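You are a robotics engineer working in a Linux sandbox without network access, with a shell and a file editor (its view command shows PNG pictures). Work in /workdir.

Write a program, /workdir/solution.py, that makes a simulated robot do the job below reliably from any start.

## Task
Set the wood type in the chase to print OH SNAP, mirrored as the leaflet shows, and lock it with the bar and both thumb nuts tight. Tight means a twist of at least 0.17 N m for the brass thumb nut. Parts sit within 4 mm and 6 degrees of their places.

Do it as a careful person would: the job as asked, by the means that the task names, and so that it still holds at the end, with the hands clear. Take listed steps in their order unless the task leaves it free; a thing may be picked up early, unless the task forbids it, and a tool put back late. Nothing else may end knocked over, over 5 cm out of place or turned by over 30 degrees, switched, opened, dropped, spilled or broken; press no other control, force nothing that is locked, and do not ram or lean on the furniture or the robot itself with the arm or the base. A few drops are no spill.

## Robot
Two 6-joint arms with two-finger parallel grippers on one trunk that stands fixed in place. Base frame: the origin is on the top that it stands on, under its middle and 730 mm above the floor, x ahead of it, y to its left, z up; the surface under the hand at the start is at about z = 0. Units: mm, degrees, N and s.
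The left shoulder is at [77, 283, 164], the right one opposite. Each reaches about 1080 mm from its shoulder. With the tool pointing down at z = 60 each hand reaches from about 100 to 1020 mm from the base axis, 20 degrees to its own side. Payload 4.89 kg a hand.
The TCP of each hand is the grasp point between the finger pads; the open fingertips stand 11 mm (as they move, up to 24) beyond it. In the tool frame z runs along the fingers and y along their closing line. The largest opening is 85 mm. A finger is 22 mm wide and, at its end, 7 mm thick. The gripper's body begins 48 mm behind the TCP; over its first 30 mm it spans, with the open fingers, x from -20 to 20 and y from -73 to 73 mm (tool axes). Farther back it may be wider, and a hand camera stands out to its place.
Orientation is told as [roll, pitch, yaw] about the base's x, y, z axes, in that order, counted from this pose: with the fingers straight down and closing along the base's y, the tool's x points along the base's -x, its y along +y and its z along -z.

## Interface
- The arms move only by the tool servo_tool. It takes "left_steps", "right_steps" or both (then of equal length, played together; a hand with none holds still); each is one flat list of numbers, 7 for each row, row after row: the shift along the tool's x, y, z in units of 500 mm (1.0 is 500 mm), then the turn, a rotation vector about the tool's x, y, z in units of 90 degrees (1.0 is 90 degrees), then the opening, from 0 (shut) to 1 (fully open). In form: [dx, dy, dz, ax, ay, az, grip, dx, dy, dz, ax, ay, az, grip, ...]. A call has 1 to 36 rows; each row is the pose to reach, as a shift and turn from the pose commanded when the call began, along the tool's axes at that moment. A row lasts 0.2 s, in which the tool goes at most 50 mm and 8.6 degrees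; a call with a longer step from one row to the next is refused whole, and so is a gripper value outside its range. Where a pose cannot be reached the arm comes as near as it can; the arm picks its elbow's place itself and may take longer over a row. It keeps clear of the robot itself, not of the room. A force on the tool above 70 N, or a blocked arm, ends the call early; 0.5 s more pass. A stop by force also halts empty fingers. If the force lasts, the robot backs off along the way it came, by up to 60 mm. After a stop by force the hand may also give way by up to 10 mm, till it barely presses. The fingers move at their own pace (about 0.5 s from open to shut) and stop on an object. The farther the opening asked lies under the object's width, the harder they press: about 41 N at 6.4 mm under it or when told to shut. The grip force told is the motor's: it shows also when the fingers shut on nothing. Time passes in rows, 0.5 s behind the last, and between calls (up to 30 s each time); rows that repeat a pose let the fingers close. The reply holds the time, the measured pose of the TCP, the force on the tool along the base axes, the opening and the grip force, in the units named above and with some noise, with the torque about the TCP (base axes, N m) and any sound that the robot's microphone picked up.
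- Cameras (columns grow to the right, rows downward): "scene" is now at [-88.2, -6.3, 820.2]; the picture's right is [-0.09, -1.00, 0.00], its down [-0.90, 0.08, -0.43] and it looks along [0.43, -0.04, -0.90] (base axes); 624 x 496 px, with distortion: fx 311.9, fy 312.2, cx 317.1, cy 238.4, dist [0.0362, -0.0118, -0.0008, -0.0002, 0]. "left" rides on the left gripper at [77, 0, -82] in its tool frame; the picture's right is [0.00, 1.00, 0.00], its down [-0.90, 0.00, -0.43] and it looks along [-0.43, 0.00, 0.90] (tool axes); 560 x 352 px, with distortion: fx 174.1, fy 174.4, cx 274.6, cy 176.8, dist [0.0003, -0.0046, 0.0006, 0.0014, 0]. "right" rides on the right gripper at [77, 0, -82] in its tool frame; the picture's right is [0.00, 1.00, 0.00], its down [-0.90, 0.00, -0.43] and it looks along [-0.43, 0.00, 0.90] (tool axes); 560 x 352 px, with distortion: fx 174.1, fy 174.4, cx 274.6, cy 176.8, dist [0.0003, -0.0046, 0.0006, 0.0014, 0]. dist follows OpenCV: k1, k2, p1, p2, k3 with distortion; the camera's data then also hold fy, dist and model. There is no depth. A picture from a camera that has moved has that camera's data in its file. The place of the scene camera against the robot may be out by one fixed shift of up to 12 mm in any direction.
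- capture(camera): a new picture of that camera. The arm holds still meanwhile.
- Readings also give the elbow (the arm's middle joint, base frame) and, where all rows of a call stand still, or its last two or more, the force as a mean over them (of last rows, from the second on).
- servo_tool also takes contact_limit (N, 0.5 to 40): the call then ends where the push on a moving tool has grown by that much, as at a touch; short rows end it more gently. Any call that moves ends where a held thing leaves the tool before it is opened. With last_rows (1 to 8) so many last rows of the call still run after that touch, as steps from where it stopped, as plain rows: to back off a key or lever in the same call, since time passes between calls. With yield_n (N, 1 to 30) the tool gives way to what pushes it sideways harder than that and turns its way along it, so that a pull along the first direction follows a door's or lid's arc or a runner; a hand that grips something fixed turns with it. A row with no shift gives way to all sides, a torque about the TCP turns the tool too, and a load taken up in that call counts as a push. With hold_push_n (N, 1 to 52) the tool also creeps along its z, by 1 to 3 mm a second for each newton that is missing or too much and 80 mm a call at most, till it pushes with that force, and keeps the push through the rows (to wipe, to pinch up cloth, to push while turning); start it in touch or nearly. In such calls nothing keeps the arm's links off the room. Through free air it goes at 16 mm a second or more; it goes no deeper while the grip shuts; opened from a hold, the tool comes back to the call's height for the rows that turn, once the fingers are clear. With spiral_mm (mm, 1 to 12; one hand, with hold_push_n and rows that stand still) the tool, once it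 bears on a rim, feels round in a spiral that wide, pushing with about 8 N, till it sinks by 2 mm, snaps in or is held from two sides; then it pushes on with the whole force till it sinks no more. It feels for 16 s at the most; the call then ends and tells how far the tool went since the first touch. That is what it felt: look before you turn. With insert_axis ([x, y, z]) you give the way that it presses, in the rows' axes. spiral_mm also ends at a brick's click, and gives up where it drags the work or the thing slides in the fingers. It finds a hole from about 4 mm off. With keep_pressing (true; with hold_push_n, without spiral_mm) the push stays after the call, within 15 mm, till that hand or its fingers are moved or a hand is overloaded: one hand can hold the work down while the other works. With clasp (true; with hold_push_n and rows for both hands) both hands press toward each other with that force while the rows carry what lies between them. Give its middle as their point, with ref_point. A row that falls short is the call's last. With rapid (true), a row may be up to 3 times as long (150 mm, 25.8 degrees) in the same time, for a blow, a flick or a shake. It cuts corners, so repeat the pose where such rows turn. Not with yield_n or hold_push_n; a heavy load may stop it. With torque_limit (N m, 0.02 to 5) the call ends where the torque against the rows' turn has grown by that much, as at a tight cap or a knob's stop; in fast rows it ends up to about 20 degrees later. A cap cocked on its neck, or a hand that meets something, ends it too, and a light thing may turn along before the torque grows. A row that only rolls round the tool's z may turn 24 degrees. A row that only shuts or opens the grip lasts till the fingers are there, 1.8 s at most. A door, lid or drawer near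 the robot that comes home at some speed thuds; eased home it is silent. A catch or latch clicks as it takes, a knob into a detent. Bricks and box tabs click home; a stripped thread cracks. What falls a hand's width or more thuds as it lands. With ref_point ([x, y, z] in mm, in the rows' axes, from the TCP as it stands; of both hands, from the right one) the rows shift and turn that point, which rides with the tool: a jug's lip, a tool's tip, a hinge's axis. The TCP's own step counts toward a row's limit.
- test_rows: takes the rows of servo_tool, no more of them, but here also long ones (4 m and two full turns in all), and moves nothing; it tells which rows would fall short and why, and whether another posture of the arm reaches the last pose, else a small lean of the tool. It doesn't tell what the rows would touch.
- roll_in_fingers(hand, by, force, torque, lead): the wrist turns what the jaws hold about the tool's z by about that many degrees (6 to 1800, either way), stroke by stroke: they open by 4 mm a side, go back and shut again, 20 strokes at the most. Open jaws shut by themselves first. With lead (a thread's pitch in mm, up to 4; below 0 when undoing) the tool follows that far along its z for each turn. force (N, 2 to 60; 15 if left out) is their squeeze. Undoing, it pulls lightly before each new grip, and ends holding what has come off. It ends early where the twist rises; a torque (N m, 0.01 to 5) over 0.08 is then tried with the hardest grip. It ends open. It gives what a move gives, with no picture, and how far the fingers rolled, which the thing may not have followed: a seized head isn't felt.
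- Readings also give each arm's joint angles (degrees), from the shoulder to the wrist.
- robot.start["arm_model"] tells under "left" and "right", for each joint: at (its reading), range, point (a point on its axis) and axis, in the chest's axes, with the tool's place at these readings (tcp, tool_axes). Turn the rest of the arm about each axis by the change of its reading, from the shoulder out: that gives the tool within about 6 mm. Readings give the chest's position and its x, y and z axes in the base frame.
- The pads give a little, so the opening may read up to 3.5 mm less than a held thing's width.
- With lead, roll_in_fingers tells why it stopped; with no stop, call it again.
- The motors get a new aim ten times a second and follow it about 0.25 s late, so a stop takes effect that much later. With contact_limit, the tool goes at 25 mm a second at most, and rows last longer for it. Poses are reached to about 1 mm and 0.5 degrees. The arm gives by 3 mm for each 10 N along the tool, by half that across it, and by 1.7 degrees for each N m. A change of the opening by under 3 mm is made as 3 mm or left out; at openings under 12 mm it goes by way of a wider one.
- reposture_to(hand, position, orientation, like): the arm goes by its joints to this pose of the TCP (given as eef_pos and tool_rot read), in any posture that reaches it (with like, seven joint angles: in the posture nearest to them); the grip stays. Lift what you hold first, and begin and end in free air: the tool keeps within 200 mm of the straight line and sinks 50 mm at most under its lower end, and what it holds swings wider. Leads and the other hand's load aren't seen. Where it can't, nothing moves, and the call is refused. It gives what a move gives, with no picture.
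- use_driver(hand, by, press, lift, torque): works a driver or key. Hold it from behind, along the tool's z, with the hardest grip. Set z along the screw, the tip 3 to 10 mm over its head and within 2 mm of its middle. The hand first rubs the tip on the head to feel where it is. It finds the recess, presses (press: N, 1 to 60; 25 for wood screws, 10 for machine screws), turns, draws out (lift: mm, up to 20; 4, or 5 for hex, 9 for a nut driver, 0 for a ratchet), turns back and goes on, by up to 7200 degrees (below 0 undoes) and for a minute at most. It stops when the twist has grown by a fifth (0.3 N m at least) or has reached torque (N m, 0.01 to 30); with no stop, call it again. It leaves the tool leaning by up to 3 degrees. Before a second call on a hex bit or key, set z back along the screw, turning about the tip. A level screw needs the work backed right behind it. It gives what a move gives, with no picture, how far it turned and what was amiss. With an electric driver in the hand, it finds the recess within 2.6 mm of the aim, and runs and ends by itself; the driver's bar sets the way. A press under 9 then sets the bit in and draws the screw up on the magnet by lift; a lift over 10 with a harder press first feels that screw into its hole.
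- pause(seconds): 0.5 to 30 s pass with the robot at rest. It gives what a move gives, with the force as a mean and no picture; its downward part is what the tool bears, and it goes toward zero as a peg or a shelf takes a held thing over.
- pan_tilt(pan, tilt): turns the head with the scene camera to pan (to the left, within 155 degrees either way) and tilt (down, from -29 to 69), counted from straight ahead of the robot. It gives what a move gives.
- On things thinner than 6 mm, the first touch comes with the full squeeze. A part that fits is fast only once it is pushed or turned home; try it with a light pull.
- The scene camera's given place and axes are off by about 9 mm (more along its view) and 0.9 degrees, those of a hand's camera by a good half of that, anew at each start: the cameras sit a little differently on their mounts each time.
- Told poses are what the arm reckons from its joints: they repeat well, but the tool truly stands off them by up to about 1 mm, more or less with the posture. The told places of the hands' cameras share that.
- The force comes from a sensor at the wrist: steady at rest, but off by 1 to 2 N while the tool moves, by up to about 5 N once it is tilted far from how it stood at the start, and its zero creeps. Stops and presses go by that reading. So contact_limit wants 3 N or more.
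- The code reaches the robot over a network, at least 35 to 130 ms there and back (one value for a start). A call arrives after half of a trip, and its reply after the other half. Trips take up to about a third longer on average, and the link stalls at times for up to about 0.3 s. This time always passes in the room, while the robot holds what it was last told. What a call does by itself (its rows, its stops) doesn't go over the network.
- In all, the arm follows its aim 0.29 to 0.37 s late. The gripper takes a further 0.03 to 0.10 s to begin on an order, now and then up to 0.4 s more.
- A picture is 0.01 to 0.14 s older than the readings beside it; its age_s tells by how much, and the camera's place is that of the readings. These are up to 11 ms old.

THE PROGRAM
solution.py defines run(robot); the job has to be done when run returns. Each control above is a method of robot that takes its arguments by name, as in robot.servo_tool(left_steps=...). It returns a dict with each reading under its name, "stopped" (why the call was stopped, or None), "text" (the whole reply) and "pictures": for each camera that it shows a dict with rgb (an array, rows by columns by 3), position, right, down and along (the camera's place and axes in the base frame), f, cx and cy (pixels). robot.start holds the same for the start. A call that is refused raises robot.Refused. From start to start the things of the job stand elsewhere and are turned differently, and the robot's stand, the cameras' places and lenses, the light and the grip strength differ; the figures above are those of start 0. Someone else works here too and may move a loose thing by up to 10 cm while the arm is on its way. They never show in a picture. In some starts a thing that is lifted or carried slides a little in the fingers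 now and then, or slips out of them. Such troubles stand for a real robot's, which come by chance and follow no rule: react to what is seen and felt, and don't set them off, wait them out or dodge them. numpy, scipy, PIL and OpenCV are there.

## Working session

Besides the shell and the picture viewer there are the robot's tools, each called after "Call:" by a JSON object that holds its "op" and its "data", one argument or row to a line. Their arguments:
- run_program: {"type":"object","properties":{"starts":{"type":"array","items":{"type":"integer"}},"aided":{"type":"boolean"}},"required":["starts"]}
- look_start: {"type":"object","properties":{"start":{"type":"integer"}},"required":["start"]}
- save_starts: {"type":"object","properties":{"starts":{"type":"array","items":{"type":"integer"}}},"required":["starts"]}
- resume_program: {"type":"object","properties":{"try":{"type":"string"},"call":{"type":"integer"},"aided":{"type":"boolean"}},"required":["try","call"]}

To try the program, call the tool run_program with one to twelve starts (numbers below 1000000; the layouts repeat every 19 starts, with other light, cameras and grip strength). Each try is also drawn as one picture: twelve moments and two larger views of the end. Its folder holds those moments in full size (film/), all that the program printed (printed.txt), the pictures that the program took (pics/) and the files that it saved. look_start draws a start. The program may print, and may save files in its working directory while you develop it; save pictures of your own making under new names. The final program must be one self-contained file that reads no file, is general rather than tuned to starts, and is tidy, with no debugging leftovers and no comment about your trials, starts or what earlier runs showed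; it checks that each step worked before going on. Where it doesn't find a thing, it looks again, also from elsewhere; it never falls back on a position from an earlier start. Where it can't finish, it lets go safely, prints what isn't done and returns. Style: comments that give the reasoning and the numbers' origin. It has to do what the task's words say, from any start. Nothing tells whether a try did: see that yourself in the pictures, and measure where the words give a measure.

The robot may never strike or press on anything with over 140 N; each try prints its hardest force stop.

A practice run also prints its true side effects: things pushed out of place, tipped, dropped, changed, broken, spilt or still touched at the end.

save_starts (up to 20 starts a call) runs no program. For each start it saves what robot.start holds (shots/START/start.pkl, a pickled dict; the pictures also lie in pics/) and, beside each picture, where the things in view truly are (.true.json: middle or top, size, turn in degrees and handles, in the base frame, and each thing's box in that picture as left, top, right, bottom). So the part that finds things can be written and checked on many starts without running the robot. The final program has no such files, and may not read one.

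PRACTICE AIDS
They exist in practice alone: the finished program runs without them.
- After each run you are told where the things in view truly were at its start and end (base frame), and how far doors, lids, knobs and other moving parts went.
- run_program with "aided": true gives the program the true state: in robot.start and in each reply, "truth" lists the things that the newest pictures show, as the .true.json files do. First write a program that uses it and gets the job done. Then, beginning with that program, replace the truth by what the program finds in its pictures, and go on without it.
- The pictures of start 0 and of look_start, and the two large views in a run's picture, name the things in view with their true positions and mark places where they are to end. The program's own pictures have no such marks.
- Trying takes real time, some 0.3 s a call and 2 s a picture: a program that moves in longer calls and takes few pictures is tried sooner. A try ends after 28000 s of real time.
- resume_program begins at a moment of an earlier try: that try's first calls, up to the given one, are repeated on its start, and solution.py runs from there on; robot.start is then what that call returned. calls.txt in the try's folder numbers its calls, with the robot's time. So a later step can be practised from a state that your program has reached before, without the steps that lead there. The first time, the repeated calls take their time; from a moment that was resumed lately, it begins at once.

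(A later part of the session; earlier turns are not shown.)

```bash
cd /workdir && cat src/g_cell.py src/e_parts.py
```

```text
# ------------------------------------------------------- moving and looking round

HEADINGS = (40, 90, 10, 130, 155)          # where the idle arm may be parked
SELF_ROOM = 28                             # what the controller keeps between the links


def viewpoints(at):
    """Tool poses that turn the camera on a spot: from all round, steep or slanting, near or far."""
    poses, costs = [], []
    for side, slant, distance, swing in grid(range(0, 360, 30), (15, 30, 42), (160, 230), (0, -30, 30)):
        eye = at + distance * (pose(turn=side * Z) @ pose(turn=slant * Y))[:3, 2]
        T = tool_pose((0, 0, 0), side + 180 + swing, (25.5 - slant) * Y)
        poses.append(shifted(T, eye - (T @ CAMERA)[:3, 3]))
        costs.append(distance / 50 + abs(swing) / 50)
    return np.array(poses), np.array(costs)


class Cell:
    """The two arms and what is known of the table.  One arm works at a time."""

    def __init__(self, robot):
        self.robot = robot
        self.hands = [Hand(robot, side) for side in SIDES]
        self.board = self.chase = self.leaflet = None
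        self.loose, self.fixed = [], []    # things that lie about, and things that are set
        self.random = np.random.default_rng(0)

    def other(self, hand):
        return self.hands[hand is self.hands[0]]

    def boxes(self, but=None):
        """All that the arms must keep off."""
        boxes = [(pose(-50 * Z), np.array([3000, 3000, 50]))]
        if self.chase:
            B, C = self.board.pose, self.chase.pose
            boxes += [(B @ pose(-20 * Z), np.r_[BOARD_HALF, 20]), (C @ pose(-10 * Z), CHASE.half), self.leaflet]
            boxes += [(C @ pose((low + high) / 2), (high - low) / 2) for low, high in CHASE.solids]
            for s in (-1, 1):
                boxes.append((C @ pose((s * STUD[0], STUD[1], 0)), np.array([3, 3, STUD_TOP])))
                # Past the surveyed area stands clutter: low at first, further out another leaflet.
                boxes += [(B @ pose((s * (near + 400), 0, 0)), np.array([400, 600, top]))
                          for near, top in ((530, 60), (690, 270))]
        return boxes + [thing.box() for thing in self.loose + self.fixed if thing is not but]

    def parkings(self, hand, poses):
        """Headings of the idle arm, the present one first, and for each the poses that it leaves in reach."""
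        idle = self.other(hand)
        headings = sorted(HEADINGS, key=lambda heading: heading != idle.heading)
        arms = posture(idle.side, np.array([idle.parked(heading) for heading in headings]))[1]
        return headings, np.array([robot_gaps(hand.side, poses, arm)[0] > SELF_ROOM for arm in arms])

    def routes(self, hand, goal):
        """Lists of stops toward a goal: straight, then up and over, then by chance places."""
        start = hand.aim
        yield [goal]
        for z in (100, 170, 260, 350):
            up, over = (shifted(T, max(0, z - T[2, 3]) * Z) for T in (start, goal))
            yield from ([up, goal], [over, goal], [up, over, goal])
        for _ in range(150):
            place = self.random.uniform((220, -350, 130), (420, 350, 360))
            ends = [T @ pose(-self.random.choice([0, 50, 110]) * Z) for T in (start, goal)]
            turned = [shifted(T, place - T[:3, 3]) for T in ends]
            yield [ends[0], *[turned, turned[:1], turned[1:]][self.random.integers(3)], ends[1], goal]

    def route(self, hand, goal):
        """The first route that keeps clear of the robot and the room, or None."""
        idle, boxes, points = self.other(hand).arm(), self.boxes(), hand.points()
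        ends = np.array([hand.aim, goal])
        # Where the way begins or ends in a tight place, that much room has to do.
        self_room = min(SELF_ROOM, robot_gaps(hand.side, ends, idle)[0][0] - 2)
        room = np.minimum(10, room_gaps(hand.side, ends, points, boxes) - 1)
        if robot_gaps(hand.side, ends, idle)[0][1] < self_room:
            return None
        for stops in self.routes(hand, goal):
            poses = blend(hand.side, hand.aim, stops, 20)
            gaps, joints, _ = robot_gaps(hand.side, np.vstack([ends[:1], poses]), idle)
            if gaps[1:].min() < max(self_room, 0) or np.abs(np.diff(joints, axis=0)).max() > 25:
                continue
            need = np.minimum(10, (room + 0.05 * norm(poses[:, None, :3, 3] - ends[:, :3, 3])).min(1))
            if (room_gaps(hand.side, poses, points, boxes) >= need).all() and (gaps.min() > 70 or hand.can_play(poses)):
                return stops
        return None

    def travel(self, hand, goal):
        stops = self.route(hand, goal)
        if stops is None:
            return False
        hand.heading = None
        for stop in stops:
            if norm((stop - hand.aim).ravel()) > 0.01 and hand.move(stop):
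                raise Setback('the arm was stopped on its way')
        return True

    def park(self, hand, heading=HEADINGS[0]):
        if hand.heading != heading:
            if not self.travel(hand, hand.parked(heading)):
                return False
            hand.heading = heading
        return True

    def go(self, hand, goal, then=()):
        """Bring the tool to a pose, with the idle arm parked so that it and the poses
        that follow are in reach.  False if there is no way."""
        idle = self.other(hand)
        headings, free = self.parkings(hand, np.array([goal, *then]))
        for heading in np.array(headings)[free.all(1)][:3]:
            # This arm may have to make way before the idle one can turn.
            if self.park(idle, heading) or (self.park(hand) and self.park(idle, heading)):
                if self.travel(hand, goal):
                    return True
        log('no way', hand.side, goal[:3, 3])  # dbg
        return False

    def look(self, hand, margin=4):
        links = [*zip(hand.arm()[:3], RADII), *zip(self.other(hand).arm(), RADII), *zip(MAST, MAST_RADII)]
        return View(self.robot.capture(camera=hand.side)['pictures'][hand.side], hand, links, margin)

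    def look_from(self, hand, wishes, margin=4):
        """Views from tool poses given over the chase as (x, y, z, yaw, lean); a pose that
        is out of reach is moved forward and up till it can be had."""
        views = []
        for x, y, z, yaw, lean in wishes:
            for k in range(6):
                T = self.chase.pose @ tool_pose((x, y + 15 * k, z + 8 * k), 90 + yaw, lean * Y)
                if room_gaps(hand.side, T[None], hand.points(), self.boxes())[0] > 15 and self.go(hand, T):
                    views.append(self.look(hand, margin))
                    break
        return views

    def wake(self):
        """Lift both hands off the leaflet, park them and find the chase with the head."""
        for hand in self.hands:
            hand.move(shifted(hand.aim, (-20, 0, max(0, 350 - hand.aim[2, 3]))))
        for hand in self.hands:
            self.park(hand)
        links = [link for hand in self.hands for link in zip(hand.arm(), RADII)]
        for pan, tilt in (None, None), (0, 62), (20, 55), (-20, 55):
            if pan is not None:
                self.robot.pan_tilt(pan=pan, tilt=tilt)
            view = View(self.robot.capture(camera='scene')['pictures']['scene'], None, links)
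            self.board, self.chase = find_board([view], BOARD_TOP + 5)
            if self.chase:
                # Till the leaflet is measured, take it for a wall all along the board.
                self.leaflet = (self.board.pose @ pose((0, BOARD_HALF[1], 0), -20 * X) @ pose((0, 60, 141)),
                                np.array([600, 60, 141]))
                return
        raise Trouble('the chase was not found')

    def calibrate(self, hand):
        """Find the chase and the camera's true mount together, from views all round the chase."""
        s = SIDES[hand.side]
        views = self.look_from(hand, [
            (0, 15, 80, 0, 0), (0, 20, 75, 0, 22), (s * -25, -10, 80, s * 90, 0), (s * -15, -10, 90, s * 90, -20),
            (s * 25, -10, 80, s * -90, 0), (s * 27, -10, 75, s * -90, 20), (0, -25, 80, s * -160, 0)], 14)
        chase = find_board(views, PLATE_TOP)[1] or Thing(CHASE, self.chase.pose)
        share = fit(chase, views, (10, 10, 0.7, 0.1, 0.1, 3), (12, 12, 8, 8, 6, 4, 3, 2, 1.5, 1.5), mount=hand)
        log('calibrated', hand.side, len(views), share, chase.at, turn_of(chase.pose), hand.mount[:3, 3], turn_of(hand.mount))  # dbg
        if len(views) < 4 or share < 0.5:
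            hand.mount = np.eye(4)
            return []
        self.chase = chase
        for view in views:
            view.mask(4)
        return views

    def sweep(self, hand):
        """Views of this hand's half of the table; the last ones look down by the arms' feet and the mast."""
        s = SIDES[hand.side]
        return self.look_from(hand, [(-s * x, y, 150, s * yaw, 0) for x, y, yaw in (
            (-20, 50, 90), (110, 50, 90), (250, 50, 90), (390, 50, 90), (330, -70, 150), (300, -90, -90),
            (160, -90, -90), (20, -90, -90), (70, -130, -150), (110, -110, 130))])

    def survey(self, first=False):
        """Look over the whole table and list what lies about."""
        views = []
        self.loose = [thing for thing in self.loose if first]
        for hand in self.hands:
            if first:
                views += self.calibrate(hand) or self.calibrate(hand)
                if not any(view.hand is hand for view in views):
                    raise Trouble('the %s camera cannot make out the chase' % hand.side)
            views += self.sweep(hand)
        self.board = find_board(views, BOARD_TOP)[0] or self.board
        self.loose, self.leaflet = find_things(views, self.board, self.chase, self.fixed)
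        names = [thing.name for thing in self.loose + self.fixed]
        for thing in self.loose:
            thing.sure &= names.count(thing.name) <= 1 + (thing.name == 'nut') and thing.shape in SMALL
        log('board', self.board.at, turn_of(self.board.pose))  # dbg
        for thing in self.loose: report('survey', thing)  # dbg

    def next_view(self, at, views, facing):
        """Look at a spot from a new side, if possible one that sees a face with this normal."""
        poses, costs = viewpoints(at)
        eyes = (poses @ CAMERA)[:, :3, 3]
        ways = unit(eyes - at)
        for view in views:
            costs = costs + np.maximum(0, 50 - angle(ways, view.eye - at)) / 12
        costs = costs + np.maximum(0, angle(ways, facing) - 30) / 20
        sight_lines = at + np.linspace(0.2, 1, 9)[:, None, None] * (eyes - at)
        costs[box_gaps(sight_lines, [self.leaflet]).min(0) < 8] = np.inf
        choices = []
        for hand in self.hands:
            free = self.parkings(hand, poses)[1]
            extra = (~free[0]) * 0.5 + (hand.heading is not None) * 0.7 + norm((poses - hand.aim)[:, :3, 0]) * 0.2
            choices += [(costs[k] + extra[k], hand, poses[k]) for k in np.nonzero(free.any(0) & (costs < np.inf))[0]]
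        tries = 0
        for _, hand, T in sorted(choices, key=lambda choice: choice[0]):
            if room_gaps(hand.side, T[None], hand.points(), self.boxes())[0] > 12:
                if self.go(hand, T):
                    return self.look(hand)
                tries += 1
                if tries == 6:
                    break
        return None

    def inspect(self, thing):
        """Look closely at a loose thing and put what is really there in its stead."""
        views, found = [], thing
        for count in range(1, 5):
            # Of an unread block, look at the side where its letter is thought to be.
            facing = found.pose[:3, 2] if found.name in TYPE and abs(found.pose[2, 2] + 1) > 0.5 else Z
            view = self.next_view(found.at, views, facing)
            if view is None:
                break
            views.append(view)
            if count > 1:
                if thing.shape in SMALL:
                    taken = [t.name for t in self.loose + self.fixed if t.sure and t is not thing and t.name in TYPE]
                    shapes, yaws = [s for s in SMALL if s.name not in taken], range(0, 360, 10)
                else:
                    heading = np.degrees(np.arctan2(found.pose[1, 0], found.pose[0, 0]))
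                    shapes, yaws = [thing.shape], heading + np.arange(-4, 5, 2)
                found = identify(found.at, shapes, views, self.board, self.chase, yaws)
                report('inspect %d' % count, found)  # dbg
                if found is None or found.sure:
                    break
        self.loose.remove(thing)
        if found:
            found.inspected = True
            self.loose.append(found)
        return found

    def locate(self, name):
        """The loose thing of this name, or else a block that cannot be read where it lies."""
        for surveys in range(3):
            if surveys:
                self.survey()
            while True:
                known = [t for t in self.loose if t.name == name and t.sure]
                if known:
                    return known[0]
                open_ones = [t for t in self.loose if not (t.sure or t.inspected)
                             and (t.name == name or (t.shape in SMALL and SHAPES[name] in SMALL))]
                if not open_ones:
                    break
                self.inspect(max(open_ones, key=lambda t: (t.name == name, t.score)))
            unread = [t for t in self.loose if not t.sure and t.score > 30 and
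                      (t.name == name or (t.name in TYPE and name in TYPE and t.pose[2, 2] < 0.7))]
            if unread:
                return max(unread, key=lambda t: (t.name == name, t.score))
        raise Trouble('the %s was not found' % name)


# ------------------------------------------------------------------- the parts
# Sizes are measured from close pictures.  A part's axes are those of the chase
# when it is set: x to the robot's right, y away from the robot, z up.

BOARD_TOP, PLATE_TOP, RAIL = 11.0, 21.0, 12.0
BOARD_HALF = np.array([390, 155])
POCKET = 59.0                              # half the width between the side rails
PIN, PIN_TOP = (40.1, 6.0), 9.0
STUD, STUD_TOP = (86.2, -49.1), 21.3
SHOULDER, FACE = 9.5, 11.5                 # top of a block's body and of its letter


def arc(x, y, rx, ry, start, end):
    t = np.radians(np.linspace(start, end, 25))
    return np.column_stack([x + rx * np.cos(t), y + ry * np.sin(t)])


def upright(x):
    return [(x, -14.4), (x, 14.4)]


def level(left, right, y):
    return [(left, y), (right, y)]


def snow_strokes():
    twig = np.array([[(0, 0), (12.6, 0)], [(7, 0), (11, 3.6)], [(7, 0), (11, -3.6)]]) @ [1, 1j]
    return [np.column_stack([s.real, s.imag]) for k in range(6) for s in twig * np.exp(1j * np.pi * k / 3)]


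# Each block's width, its pen width and its mirrored letter as strokes.  Strokes of
# two points end square, longer ones round.  E and T are spare type, known only
# so that they are not mistaken for other letters.
TYPE = {
    'gingerbread man': (30, 5.2, [[(-10.2, 2.5), (0, 2.5), (10.2, 2.5)], arc(0, 9.9, 2.1, 2.1, 0, 360),
                                  arc(0, 0.5, 2.4, 4, 0, 360), [(-6.3, -11.7), (-2, -4), (2, -4), (6.3, -11.7)],
                                  level(-3, 3, 0)]),
    'O': (26, 5.2, [arc(0, 0, 8.4, 11.8, 0, 360)]),
    'H': (25, 5.2, [upright(-7.9), upright(7.9), level(-8, 8, 0)]),
    'snowflake': (32, 2.4, snow_strokes()),
    'S': (23, 5.2, [np.vstack([arc(0, 5.9, 6.9, 5.9, 160, -90), arc(0, -5.9, 6.9, 5.9, 90, 340)])]),
    'N': (26, 5.2, [upright(-8.4), upright(8.4), [(-8.2, -12), (8.2, 12)]]),
    'A': (27, 5.2, [[(-9.2, -12), (0, 12), (9.2, -12)], level(-6, 6, -5.4)]),
    'P': (24, 5.2, [upright(7.4), np.vstack([(7, 11.8), arc(-0.6, 5.3, 6.6, 6.5, 90, 270), (7, -1.2)])]),
    '!': (14, 5.2, [[(0, -5), (0, 14.4)], [(0, -11.7)] * 3]),
    'E': (22, 5.2, [upright(6.4), level(-9, 9, 11.8), level(-5.7, 9, 0), level(-9, 9, -11.8)]),
    'T': (22, 5.2, [upright(0), level(-9, 9, 11.8)])}
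HALF_TURN_ALIKE = ('O', 'H', 'snowflake', 'S', 'N', 'spacer', 'bar', 'nut')


def letter_picture(pen, strokes):
    """A letter drawn at 10 pixels per mm, with its middle at pixel 200."""
    picture = np.zeros((401, 401), np.uint8)
    for stroke in strokes:
        points = np.array(stroke, float) * 10 + 200
            side = unit(b - a) @ [[0, 1], [-1, 0]] * pen * 5
            cv2.fillConvexPoly(picture, np.rint([a + side, b + side, b - side, a - side]).astype(np.int32), 1)
        for point in np.rint(points).astype(int).tolist() * (len(points) > 2):
            cv2.circle(picture, point, round(pen * 5), 1, -1)
    return picture


def make_block(name):
    width, pen, strokes = TYPE[name]
    block = Shape(name, (width, 34, 2 * FACE))
    block.box((-width / 2, -17, -FACE), (width / 2, 17, SHOULDER))
    block.letter = letter_picture(pen, strokes)
    for contour in cv2.findContours(block.letter, cv2.RETR_LIST, cv2.CHAIN_APPROX_NONE)[0]:
        points = (cv2.approxPolyDP(contour, 3, True)[::-1, 0] - 200) / 10
        block.outline(points, FACE, kind=MARK, size=FACE - SHOULDER)
    return block


def make_strip(name, size, hole_at, hole, tint):
    strip = Shape(name, size, tint)
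    strip.box(-strip.half, strip.half, spacing=4)
    for x, face in itertools.product((-hole_at, hole_at), (-1, 1)):
        strip.ring(x, hole / 2, face * strip.half[2], 8, kind=MARK)
    return strip


def make_nut():
    nut = Shape('nut', (24, 24, 10))
    for face in (-1, 1):
        nut.ring(0, 11.8, 5 * face, 20)
        nut.ring(0, 3.2, 5 * face, 8, kind=MARK)
    return nut


def make_chase():
    chase = Shape('chase', (220, 140, 20), GREY)
    inner, outer, front, back, rear = POCKET, 71, -37.2, 50.8, 62.6
    chase.solids += [np.array(box, float) for box in (
        ((-outer, back, 0), (outer, rear, RAIL)), ((inner, front, 0), (outer, rear, RAIL)),
        ((-outer, front, 0), (-inner, rear, RAIL)))]
    chase.outline(np.array([(-110, -70), (110, -70), (110, 70), (-110, 70.0)]), 0, size=0.8, spacing=6)
    rails = np.array([(inner, front), (outer, front), (outer, rear), (-outer, rear),
                      (-outer, front), (-inner, front), (-inner, back), (inner, back)], float)
    chase.outline(rails, RAIL, size=0.8, spacing=5)
    chase.outline(rails, 0, kind=FOOT, spacing=5)
    return chase


CHASE, BOARD = make_chase(), Shape('board', (*(2 * BOARD_HALF), 0))
SHAPES = {name: make_block(name) for name in TYPE}
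SHAPES.update(spacer=make_strip('spacer', (115, 18, 12), PIN[0], 6.5, RED),
              bar=make_strip('bar', (200, 22, 12), STUD[0], 6.8, GREY), nut=make_nut())
SMALL = [SHAPES[name] for name in (*TYPE, 'nut')]


def row(names, y, gap=0.4):
    """Places for a line of type, set from the right rail leftward as the leaflet shows.
    The last block goes in the middle of what room is left."""
    places, edge = [], POCKET
    for name in names:
        half = SHAPES[name].half[0]
        x = (edge - POCKET) / 2 if name == names[-1] else edge - gap - half
        places.append((name, pose((x, y, FACE))))
        edge = x - half
    return places


# The leaflet's steps in their order, with each part's place in the chase.  The
# first line stands midway between spacer and back rail, the second against the spacer.
STEPS = [('spacer', pose((0, PIN[1], 6))),
         *row(('gingerbread man', 'O', 'H', 'snowflake'), 32.9),
         *row(('S', 'N', 'A', 'P', '!'), PIN[1] - 26),
         ('bar', pose((0, STUD[1], 6))),
         ('nut', pose((STUD[0], STUD[1], 17))), ('nut', pose((-STUD[0], STUD[1], 17)))]
```

```bash
cd /workdir && cat src/d_vision.py; cat dev_head.py build.sh dv.py dl.py tr.py
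```

```text
# ---------------------------------------------------------------------- vision

def sample(image, uv, how=cv2.INTER_LINEAR):
    """Image values at a 2-D array of pixel positions."""
    uv = uv.astype(np.float32)
    return cv2.remap(image, uv[..., 0], uv[..., 1], how, borderMode=cv2.BORDER_REPLICATE)


def blur(image, sigma):
    return cv2.GaussianBlur(image, (0, 0), sigma)


class View:
    """One picture, the camera's pose, and which pixels the robot itself hides."""

    def __init__(self, picture, hand=None, links=(), margin=4):
        self.rgb, self.hand, self.links = np.asarray(picture['rgb']), hand, links
        self.logs = np.log(blur(self.rgb.astype(np.float32), 0.5) + 4)
        self.focal = np.array([picture['f'], picture.get('fy', picture['f'])])
        self.centre = np.array([picture['cx'], picture['cy']])
        self.dist = picture.get('dist', np.zeros(5))
        self.size = np.array(self.rgb.shape[1::-1])
        # A hand camera's pose is reckoned from the TCP, so that what is seen
        # and what is commanded share one frame.
        self.tool, self.gap = (hand.told, hand.gap) if hand else (None, None)
        self.fixed = frame(picture['right'], picture['down'], picture['along'], picture['position'])
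        self.mask(margin)

    @property
    def pose(self):
        return self.tool @ CAMERA @ self.hand.mount if self.hand else self.fixed

    @property
    def eye(self):
        return self.pose[:3, 3]

    def project(self, points):
        """Pixels of points (..., 3); points behind or far beside the lens land far outside."""
        T = self.pose
        q = (points - T[:3, 3]) @ T[:3, :3]
        xy = q[..., :2] / np.maximum(q[..., 2:], 1e-3)
        xy = xy * np.minimum(1, 2.4 / np.maximum(norm(xy), 1e-9))[..., None]
        x, y = xy[..., 0], xy[..., 1]
        r2 = x * x + y * y
        k1, k2, p1, p2, k3 = self.dist
        gain = 1 + r2 * (k1 + r2 * (k2 + r2 * k3))
        uv = np.stack([x * gain + 2 * p1 * x * y + p2 * (r2 + 2 * x * x),
                       y * gain + p1 * (r2 + 2 * y * y) + 2 * p2 * x * y], -1)
        return uv * self.focal + self.centre

    def mask(self, margin):
        """Mark the robot's own hand (grown by margin pixels), links and mast."""
        hidden = np.zeros(self.size[::-1], np.uint8)

        def cover(points):
            cv2.fillConvexPoly(hidden, cv2.convexHull(self.project(points).astype(np.int32)), 1)

        if self.hand:
            for piece in hand_hulls(self.gap)[:-2]:
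                cover(apply(self.tool, piece))
            hidden[:] = cv2.dilate(hidden, np.ones((2 * margin + 1,) * 2, np.uint8))
        ball = unit(grid(*[(-1, -0.4, 0.4, 1)] * 3))
        for (a, b), radius in self.links:
            for t in np.linspace(0, 1, int(norm(b - a) / 30) + 2):
                middle = a + t * (b - a)
                if (middle - self.eye) @ self.pose[:3, 2] > 0.5 * radius:
                    cover(middle + ball * (radius + 12))
        self.hidden = hidden > 0

    def shows(self, uv):
        inside = ((uv > 4) & (uv < self.size - 5)).all(-1)
        u, v = np.moveaxis(np.clip(uv, 0, self.size - 1).astype(int), -1, 0)
        return inside & ~self.hidden[v, u]

    def tints(self, uv):
        """log(red / green) and log(green / blue), which shadows hardly change."""
        return -np.diff(sample(self.logs, uv), axis=-1)

    def woodiness(self, uv):
        """High on type wood, low on a letter, which is darker or, where it glints, greyer."""
        return sample(self.logs, uv) @ np.float32([1, 1, -1])


RIDGE, FOOT, MARK = range(3)
# What makes each material stand out: type wood and brass are yellower than table
# and board, the spacer is redder, and steel is neither warm nor blue.
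YELLOW, RED, GREY = (lambda t: t[..., 1]), (lambda t: t[..., 0]), (lambda t: -np.abs(t.sum(-1) + 0.03))


class Shape:
    """A rigid thing as short pieces of edge, each between two faces.  A RIDGE is seen
    if either face is, a FOOT only if both are, and a MARK (the outline of a letter
    or hole) if the first is.  size is a ridge's rounding or a letter's relief."""

    def __init__(self, name, size, tint=YELLOW):
        self.name, self.half, self.tint = name, np.array(size) / 2, tint
        self.edges = np.zeros((0, 12))     # place, two normals, kind, size, length
        self.solids = []                   # (low, high) boxes that hide edges behind them

    def line(self, a, b, first, second, kind=RIDGE, size=0.0, spacing=3.0):
        a, b = np.array(a, float), np.array(b, float)
        n = max(1, round(norm(b - a) / spacing))
        places = a + np.outer((np.arange(n) + 0.7) / (n + 0.4), b - a)
        rest = [*first, *second, kind, size, norm(b - a) / n]
        self.edges = np.vstack([self.edges, np.hstack([places, np.tile(rest, (n, 1))])])

    def box(self, low, high, **options):
        ends, axes = np.array([low, high], float), np.eye(3)
        for k, (i, j) in enumerate([(1, 2), (0, 2), (0, 1)]):
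            for s, t in itertools.product((0, 1), repeat=2):
                a = ends[0].copy()
                a[i], a[j] = ends[s, i], ends[t, j]
                self.line(a, a + axes[k] * (ends[1] - ends[0]),
                          axes[i] * (2 * s - 1), axes[j] * (2 * t - 1), **options)

    def outline(self, points, z, face=1, **options):
        """A closed outline in a face that looks up (1) or down (-1); the solid is to its left."""
        for a, b in zip(points, np.roll(points, -1, 0)):
            self.line([*a, z], [*b, z], face * Z, unit(np.cross([*(b - a), 0], Z)), **options)

    def ring(self, x, radius, z, n, **options):
        """A circle in the top or bottom face, as n tangents."""
        t = np.arange(n) * 2 * np.pi / n
        points = radius / np.cos(np.pi / n) * np.column_stack([np.cos(t), np.sin(t)]) + [x, 0]
        self.outline(points, z, np.sign(z), spacing=np.inf, **options)

    def depth(self, poses):
        """How far the shape reaches below its middle."""
        return -apply(poses, self.edges[:, :3])[..., 2].min(-1) + poses[..., 2, 3]

    def seen_from(self, eyes):
        """For eyes (..., 3) in the shape's axes: where each piece appears, the way out
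        across it, its apparent length (0 if unseen), and whether it is on the contour."""
        place, first, second = self.edges[:, 0:3], self.edges[:, 3:6], self.edges[:, 6:9]
        kind, size = self.edges[:, 9:11].T
        ridge, mark = kind == RIDGE, kind == MARK
        ray = unit(eyes[..., None, :] - place)
        a, b = (ray * first).sum(-1), (ray * second).sum(-1)
        across = np.cross(np.cross(first, second), ray)
        length = norm(across) * self.edges[:, 11]
        across = unit(across)
        across *= np.sign((across * (second + ridge[:, None] * first)).sum(-1))[..., None]
        seen = np.where(ridge, np.maximum(a, b) > 0.1, (a > 0.2) & (mark | (b > 0)))
        contour = ridge & (np.minimum(a, b) < 0.1)
        rounded = np.where(contour[..., None], across, unit(first + second)) - first - second
        # A letter's wall is as dark as its face, so where the wall shows, its foot is the outline.
        inset = np.where(ridge[:, None], rounded, -first * (b > 0)[..., None])
        return place + size[:, None] * inset, across, length * seen, contour


class Thing:
    """A shape at a pose; sure once the pictures leave no doubt what it is."""

    def __init__(self, shape, T):
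        self.shape, self.name, self.pose = shape, shape.name, T
        self.sure, self.inspected, self.score = False, False, 0.0

    @property
    def at(self):
        return self.pose[:3, 3]

    def box(self):
        return self.pose, self.shape.half

    def covers(self, cells, margin):
        """Which cells lie under the thing, or within margin of it."""
        return box_gaps(cells * [1, 1, 0] + self.at * Z, [self.box()]) < margin


def behind(points, eye, low, high):
    """Which points a box (a little shrunk, so as to spare its own edges) hides from the eye."""
    way = eye - points + 1e-9
    a, b = (low + 0.5 - points) / way, (high - 0.5 - points) / way
    enter, leave = np.minimum(a, b).max(-1), np.maximum(a, b).min(-1)
    return (enter < leave) & (leave > 0) & (enter < 1)


def visible_edges(thing, view, others=()):
    """The thing's edge pieces in the picture: place and way across in space,
    pixel, normal, pixels per mm across."""
    eye = apply(inv(thing.pose), view.eye[None])[0]
    place, across, length, _ = thing.shape.seen_from(eye)
    seen = length > 0
    for low, high in thing.shape.solids:
        seen &= ~behind(place, eye, low, high)
    along = np.cross(thing.shape.edges[:, 3:6], thing.shape.edges[:, 6:9]) @ thing.pose[:3, :3].T
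    place, across = apply(thing.pose, place), across @ thing.pose[:3, :3].T
    for T, half in others:
        local = apply(inv(T), np.vstack([place, view.eye]))
        seen &= ~behind(local[:-1], local[-1], -half - 2, half + 2)
    uv, ahead, aside = view.project(np.stack([place, place + 0.1 * along, place + 0.1 * across]))
    normal = unit((ahead - uv) @ [[0, 1], [-1, 0]])
    scale = ((aside - uv) * normal).sum(-1) * 10
    normal *= np.sign(scale)[:, None]
    seen &= view.shows(uv) & (np.abs(scale) > 0.1)
    return [a[seen] for a in (place, across, uv, normal, np.abs(scale))]


def nearest_edges(image, uv, normal, reach):
    """Offset along each normal to the strongest colour step close by, and its strength."""
    t = np.arange(-reach - 1, reach + 1.1, 0.5)
    line = uv[:, None] + normal[:, None] * t[:, None]
    beside = (normal @ [[0, 1], [-1, 0]])[:, None]
    profile = sum(sample(image, line + k * beside, cv2.INTER_CUBIC).astype(float) for k in (-1, 0, 1)) / 3
    step = norm(profile[:, 2:] - profile[:, :-2]) / (profile.mean((1, 2))[:, None] + 30)
    t = t[1:-1]
    best = np.clip((step * np.exp(-0.5 * (t / reach) ** 2)).argmax(1), 1, len(t) - 2)
    before, peak, after = (step[np.arange(len(uv)), best + k] for k in (-1, 0, 1))
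    fine = np.clip(0.5 * (before - after) / np.minimum(before - 2 * peak + after, -1e-9), -1, 1)
    return t[best] + 0.5 * fine, np.where(peak >= np.maximum(before, after), peak, 0)


def fit(thing, views, spread, reaches=(4, 3, 2, 1.5, 1.5), others=(), mount=None, axes=None):
    """Move a thing (and, if given, the camera mount of a hand) till its edges lie on
    those in the pictures.  spread says how far it may be from where it stands, as
    three shifts and three turns along axes (the base's by default).
    Returns the share of its edges that were found within 0.8 pixel."""
    axes = np.eye(3) if axes is None else axes
    prior = np.r_[spread, [6, 6, 6, 1, 1, 1] if mount else [1e-6] * 6] ** -2.0
    moved, share = np.zeros(12), 0.0
    for reach in reaches:
        rows, offsets, strengths = [], [], []
        for view in views:
            place, across, uv, normal, scale = visible_edges(thing, view, others)
            if len(uv):
                offset, strength = nearest_edges(view.rgb, uv, normal, reach)
                lens = view.pose[:3, :3]
                rows.append(scale[:, None] * np.hstack([
                    across @ axes, np.radians(np.cross(place - thing.at, across)) @ axes,
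                    -across @ lens, -np.radians(np.cross(place - view.eye, across)) @ lens]))
                offsets.append(offset)
                strengths.append(strength)
        if not rows:
            return 0.0
        J, offset, strength = np.vstack(rows), np.concatenate(offsets), np.concatenate(strengths)
        trust = np.clip((strength - 0.03) / 0.1, 0, 1)     # grain alone makes steps of about 0.03
        step = np.zeros(12)
        for width in (reach / 2, reach / 3, reach / 4, reach / 4):
            weight = trust / (1 + ((offset - J @ step) / width) ** 2)
            step = np.linalg.solve((J.T * weight) @ J + np.diag(prior), (J.T * weight) @ offset - prior * moved)
        moved += step
        thing.pose = pose(thing.at + axes @ step[:3], axes @ step[3:6]) @ shifted(thing.pose, -thing.at)
        if mount:
            mount.mount = mount.mount @ pose(step[6:9], step[9:])
        share = np.mean((trust > 0.2) & (np.abs(offset - J @ step) < 0.8))
    return share




# ---- dev only
import pickle as _pk, time as _time, traceback as _tb
np.set_printoptions(suppress=True,precision=2,linewidth=200)
_R=[None];_OUT=[]
def log(*a):
    s=' '.join(('%.2f'%x if isinstance(x,(float,np.floating)) else str(x)) for x in a)
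    _OUT.append('[%d] %s'%(_R[0].n if _R[0] else 0,s))
    if _R[0] is None: print(_OUT[-1])
def _canon(n):
    for k in ('gingerbread man','snowflake','spacer','nut'):
        if k in n: return k
    if n=='locking bar': return 'bar'
    if n.startswith('excl'): return '!'
    return n.split()[1].upper() if n.startswith('letter') else n
def report(tag,t):
    if t is None: return log(tag,None)
    s=''
    if _R[0] is not None and _R[0].seen:
        x=min(_R[0].seen.values(),key=lambda x:norm(np.array(x['centre'])-t.at))
        s='| %s%s d %s tilt %d'%('' if _canon(x['name'])==t.name else 'WRONG ',_canon(x['name'])[:5],(np.array(x['centre'])-t.at).round(1),x['tilt'])
    log(tag,t.name[:5],t.at.round(),'tilt %d sure %d score %d lead %d share %.2f match %.2f'%(angle(t.pose[:3,2],Z),t.sure,t.score,t.lead,t.share,t.match),s)
def mark(tag,job=None):
    log('==',tag,'cpu %.0f'%_time.process_time())
    if job and _R[0]: _R[0].states[_R[0].n]=_pk.dumps(_state(job))
def _state(job):
    th=lambda t:t and (t.name,t.pose,t.sure,t.inspected,t.score)
    return dict(board=job.board.pose,chase=job.chase.pose,leaflet=job.leaflet,loose=[th(t) for t in job.loose],fixed=[th(t) for t in job.fixed],
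        hands=[dict(aim=h.aim,opening=h.opening,mount=h.mount,heading=h.heading,held=th(h.held),grasp=h.grasp) for h in job.hands])
def _restore(job,d):
    def th(x):
        if x is None: return None
        t=Thing(SHAPES[x[0]],np.array(x[1]));t.sure,t.inspected,t.score=x[2:];t.lead=t.share=t.match=0;return t
    job.board=Thing(BOARD,np.array(d['board']));job.chase=Thing(CHASE,np.array(d['chase']));job.leaflet=tuple(np.array(x) for x in d['leaflet'])
    job.loose=[th(x) for x in d['loose']];job.fixed=[th(x) for x in d['fixed']]
    for h,x in zip(job.hands,d['hands']):
        h.aim,h.opening,h.mount,h.heading,h.held=np.array(x['aim']),x['opening'],np.array(x['mount']),x['heading'],th(x['held']);h.grasp=None if x['grasp'] is None else np.array(x['grasp'])
class Recorder:
    def __init__(s,robot):
        s._r=robot; s.Refused=robot.Refused; s.start=robot.start; s.log=[('start',{},s._strip(robot.start))]; s.n=0; s.seen={}; s.states={}
    def _strip(s,r):
        r=dict(r); r['pictures']={k:{a:b for a,b in v.items() if a!='rgb'} for k,v in r.get('pictures',{}).items()}; return r
    def __getattr__(s,name):
        f=getattr(s._r,name)
        def g(**kw):
            s.n+=1
            try: r=f(**kw)
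            except s.Refused as e:
                s.log.append((name,kw,{'refused':str(e)})); log('REFUSED',name,str(e)[:150]); raise
            s.log.append((name,kw,s._strip(r)))
            t=r.get('truth') or []
            if isinstance(t,dict): t=sum((v if isinstance(v,list) else [] for v in t.values()),[])
            if name=='capture':
                for x in t:
                    if 'tilt' in x and x['size'][2]<30 and x['size'][0]<300: s.seen[x['name'],tuple(np.round(np.array(x['centre'])/20)) if 'nut' in x['name'] else 0]=x
            return r
        return g
_run=run
def run(robot):
    r=_R[0]=Recorder(robot)
    try: (globals().get('_resume') or _run)(r)
    except Exception: log(_tb.format_exc());print(_tb.format_exc()[-400:])
    finally:
        _pk.dump(r.log,open('log.pkl','wb'));_pk.dump(r.states,open('states.pkl','wb'));open('dbg.txt','w').write('\n'.join(_OUT)+'\n')
#!/bin/bash
# ./build.sh [final | extra.py]
cd /workdir
if [ "$1" = final ]; then cat src/*.py | grep -v '# dbg$' > solution.py
else cat src/*.py dev_head.py $1 > solution.py; fi
python -c "import ast;ast.parse(open('solution.py').read())"
import os;os.environ['OMP_NUM_THREADS']='1'
import glob as _g
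for _f in sorted(_g.glob('/workdir/src/*.py')): exec(compile(open(_f).read(),_f,'exec'))
exec(compile(open("/workdir/dev_head.py").read(),"dev_head","exec"))
from dl import *
from tr import short
import time,sys
cv2.setNumThreads(1)
np.set_printoptions(suppress=True,precision=2,linewidth=200)
RUNS=['006_start2']+['007_start%d'%k for k in (19,1,3,4,5,6,7,8,9)]
class FR:
    def __init__(s,r): s.start=r
def views_of(run,links=True):
    C,T=load(run);H={s:Hand(FR(C[0]['read']),s) for s in SIDES};V=[]
    for c in C:
        for h in H.values(): h.read(c['read'])
        arms=[(e,r) for h in H.values() for e,r in zip(h.arm()[:3 if h.side==c['side'] else 12],RADII)]+list(zip(MAST,MAST_RADII)) if links else []
        v=View(c['pic'],H.get(c['side']),arms);v.tag=c['tag'] or ('',);v.side=c['side'];v.call=c['call'];v.file=c['file'];V.append(v)
    return V,H,T
def draw(view,things,s=3,crop=None,held=False,mask=False):
    im=view.rgb.copy()
    if mask: im[view.hidden]=im[view.hidden]//2+np.array([0,60,0],'u1')
    im=cv2.resize(im,None,fx=s,fy=s,interpolation=cv2.INTER_CUBIC)
    for t in things:
        uv=visible_edges(t,view)[2]
        for a in uv: cv2.circle(im,tuple(((a+.5)*s-.5).round().astype(int)),1 if s>2 else 0,(0,255,0),-1)
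    if crop is not None:
        u,v=(view.project(np.array(crop[0],float))*s).astype(int);k=crop[1]*s
        u=np.clip(u,0,im.shape[1]);v=np.clip(v,0,im.shape[0]);im=np.pad(im,((k,k),(k,k),(0,0)))[v:v+2*k,u:u+2*k]
    return im
def canon(n):
    n=short(n); return {'ging':'gingerbread man','snow':'snowflake'}.get(n,n.upper() if len(n)==1 else n)
def setup(run):
    M=pickle.load(open('/workdir/mounts.pkl','rb'))
    V,H,T=views_of(run);c=[t for t in T if 'chase' in t['name']][0]['centre']
    for s,h in H.items(): h.mount=M[run,s]
    for v in V[1:]: v.mask(4)
    chase=Thing(CHASE,pose((c[0],c[1],21),(0,0,-90)));board=Thing(BOARD,pose((c[0]-25,c[1],11),(0,0,-90)))
    return V,H,T,board,chase
def compare(things,T,c):
    T=[x for x in T if any(w in x['name'] for w in('block','nut','spacer','bar')) and abs(x['centre'][1]-c[1])<500];used=set();out=[]
    for t in things:
        k=min(range(len(T)),key=lambda k:norm(np.array(T[k]['centre'])-t.at));x=T[k];d=np.array(x['centre'])-t.at;n=canon(x['name'])
        tilt=angle(t.pose[:3,2],Z)
        if t.shape.name not in TYPE: tilt=min(tilt,180-tilt)
        yaw=np.degrees(np.arctan2(t.pose[1,0],t.pose[0,0]));dy=wrap(yaw-x['yaw'])
        if n in HALF_TURN_ALIKE: dy=wrap(2*dy)/2
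        if n=='nut' or x['tilt']>60: dy=0
        if norm(d)<15: used.add(k)
        ok=norm(d)<3.5 and n==t.shape.name and abs(tilt-x['tilt'])<5 and abs(dy)<6
        out.append((ok and t.sure,'%s %s->%s at %s d %s tilt %d/%d dyaw %d score %.0f lead %.0f sure %d share %.2f match %.2f'%('ok ' if ok else 'BAD',n[:5],t.shape.name[:5],t.at.round(),d.round(1),tilt,x['tilt'],dy,t.score,t.lead,t.sure,t.share,t.match)))
    for k,x in enumerate(T):
        if k not in used: out.append((False,'MISSED %s %s'%(x['name'],x['centre'])))
    return out
import pickle,glob,numpy as np
from PIL import Image
def load(run):
    """captures of a run: dicts with side, read (last readings), pic (with rgb), tag, call"""
    L=pickle.load(open(f'/workdir/runs/{run}/log.pkl','rb'))
    files=[f for f in sorted(glob.glob(f'/workdir/runs/{run}/pics/*.png'),key=lambda f:int(f.split('/')[-1].split('_')[0])) if '/000_' not in f]
    out=[];last=L[0][2];tag=();k=0;truth=None;call=0
    for name,kw,r in L[1:]:
        if name=='tag':
            tag=kw
            if kw[0]=='truth': truth=kw[1]
            continue
        call+=1
        if 'left_eef_pos' in r: last=r
        for cam,p in r.get('pictures',{}).items():
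            p=dict(p);assert cam in files[k],(cam,files[k]);p['rgb']=np.array(Image.open(files[k]).convert('RGB'));k+=1
            out.append(dict(side=cam,read=last,pic=p,tag=tag,call=call,file=files[k-1]));tag=()
    return out,truth
def sheet(ims,out,cols,scale=1):
    import cv2
    ims=[cv2.resize(i,None,fx=scale,fy=scale,interpolation=cv2.INTER_AREA if scale<1 else cv2.INTER_CUBIC) if scale!=1 else i for i in ims]
    h=max(i.shape[0] for i in ims);w=max(i.shape[1] for i in ims);W=np.zeros((h*((len(ims)+cols-1)//cols),w*cols,3),'u1')
    for k,i in enumerate(ims):
        if i.ndim==2: i=np.dstack([i]*3)
        W[h*(k//cols):h*(k//cols)+i.shape[0],w*(k%cols):w*(k%cols)+i.shape[1]]=i
    Image.fromarray(W).save(out)
import json
def truth(s):
    out=[];seen=set()
    for c in ['scene','left','right']:
        d=json.load(open(f'/workdir/shots/{s}/pics/000_{c}.true.json'))
        for t in d['things']:
            k=(t['name'],tuple(t.get('centre',t.get('top',[]))))
            if k in seen: continue
            seen.add(k); out.append(t)
    return out
def short(n):
    return n.replace('letter ','').replace(' block','').replace('gingerbread man','ging').replace('snowflake','snow').replace('exclamation mark','!').replace('brass thumb ','').replace('wood type greeting ','').replace('printing ','').replace('locking ','').replace('line ','').replace('blue project ','')
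```

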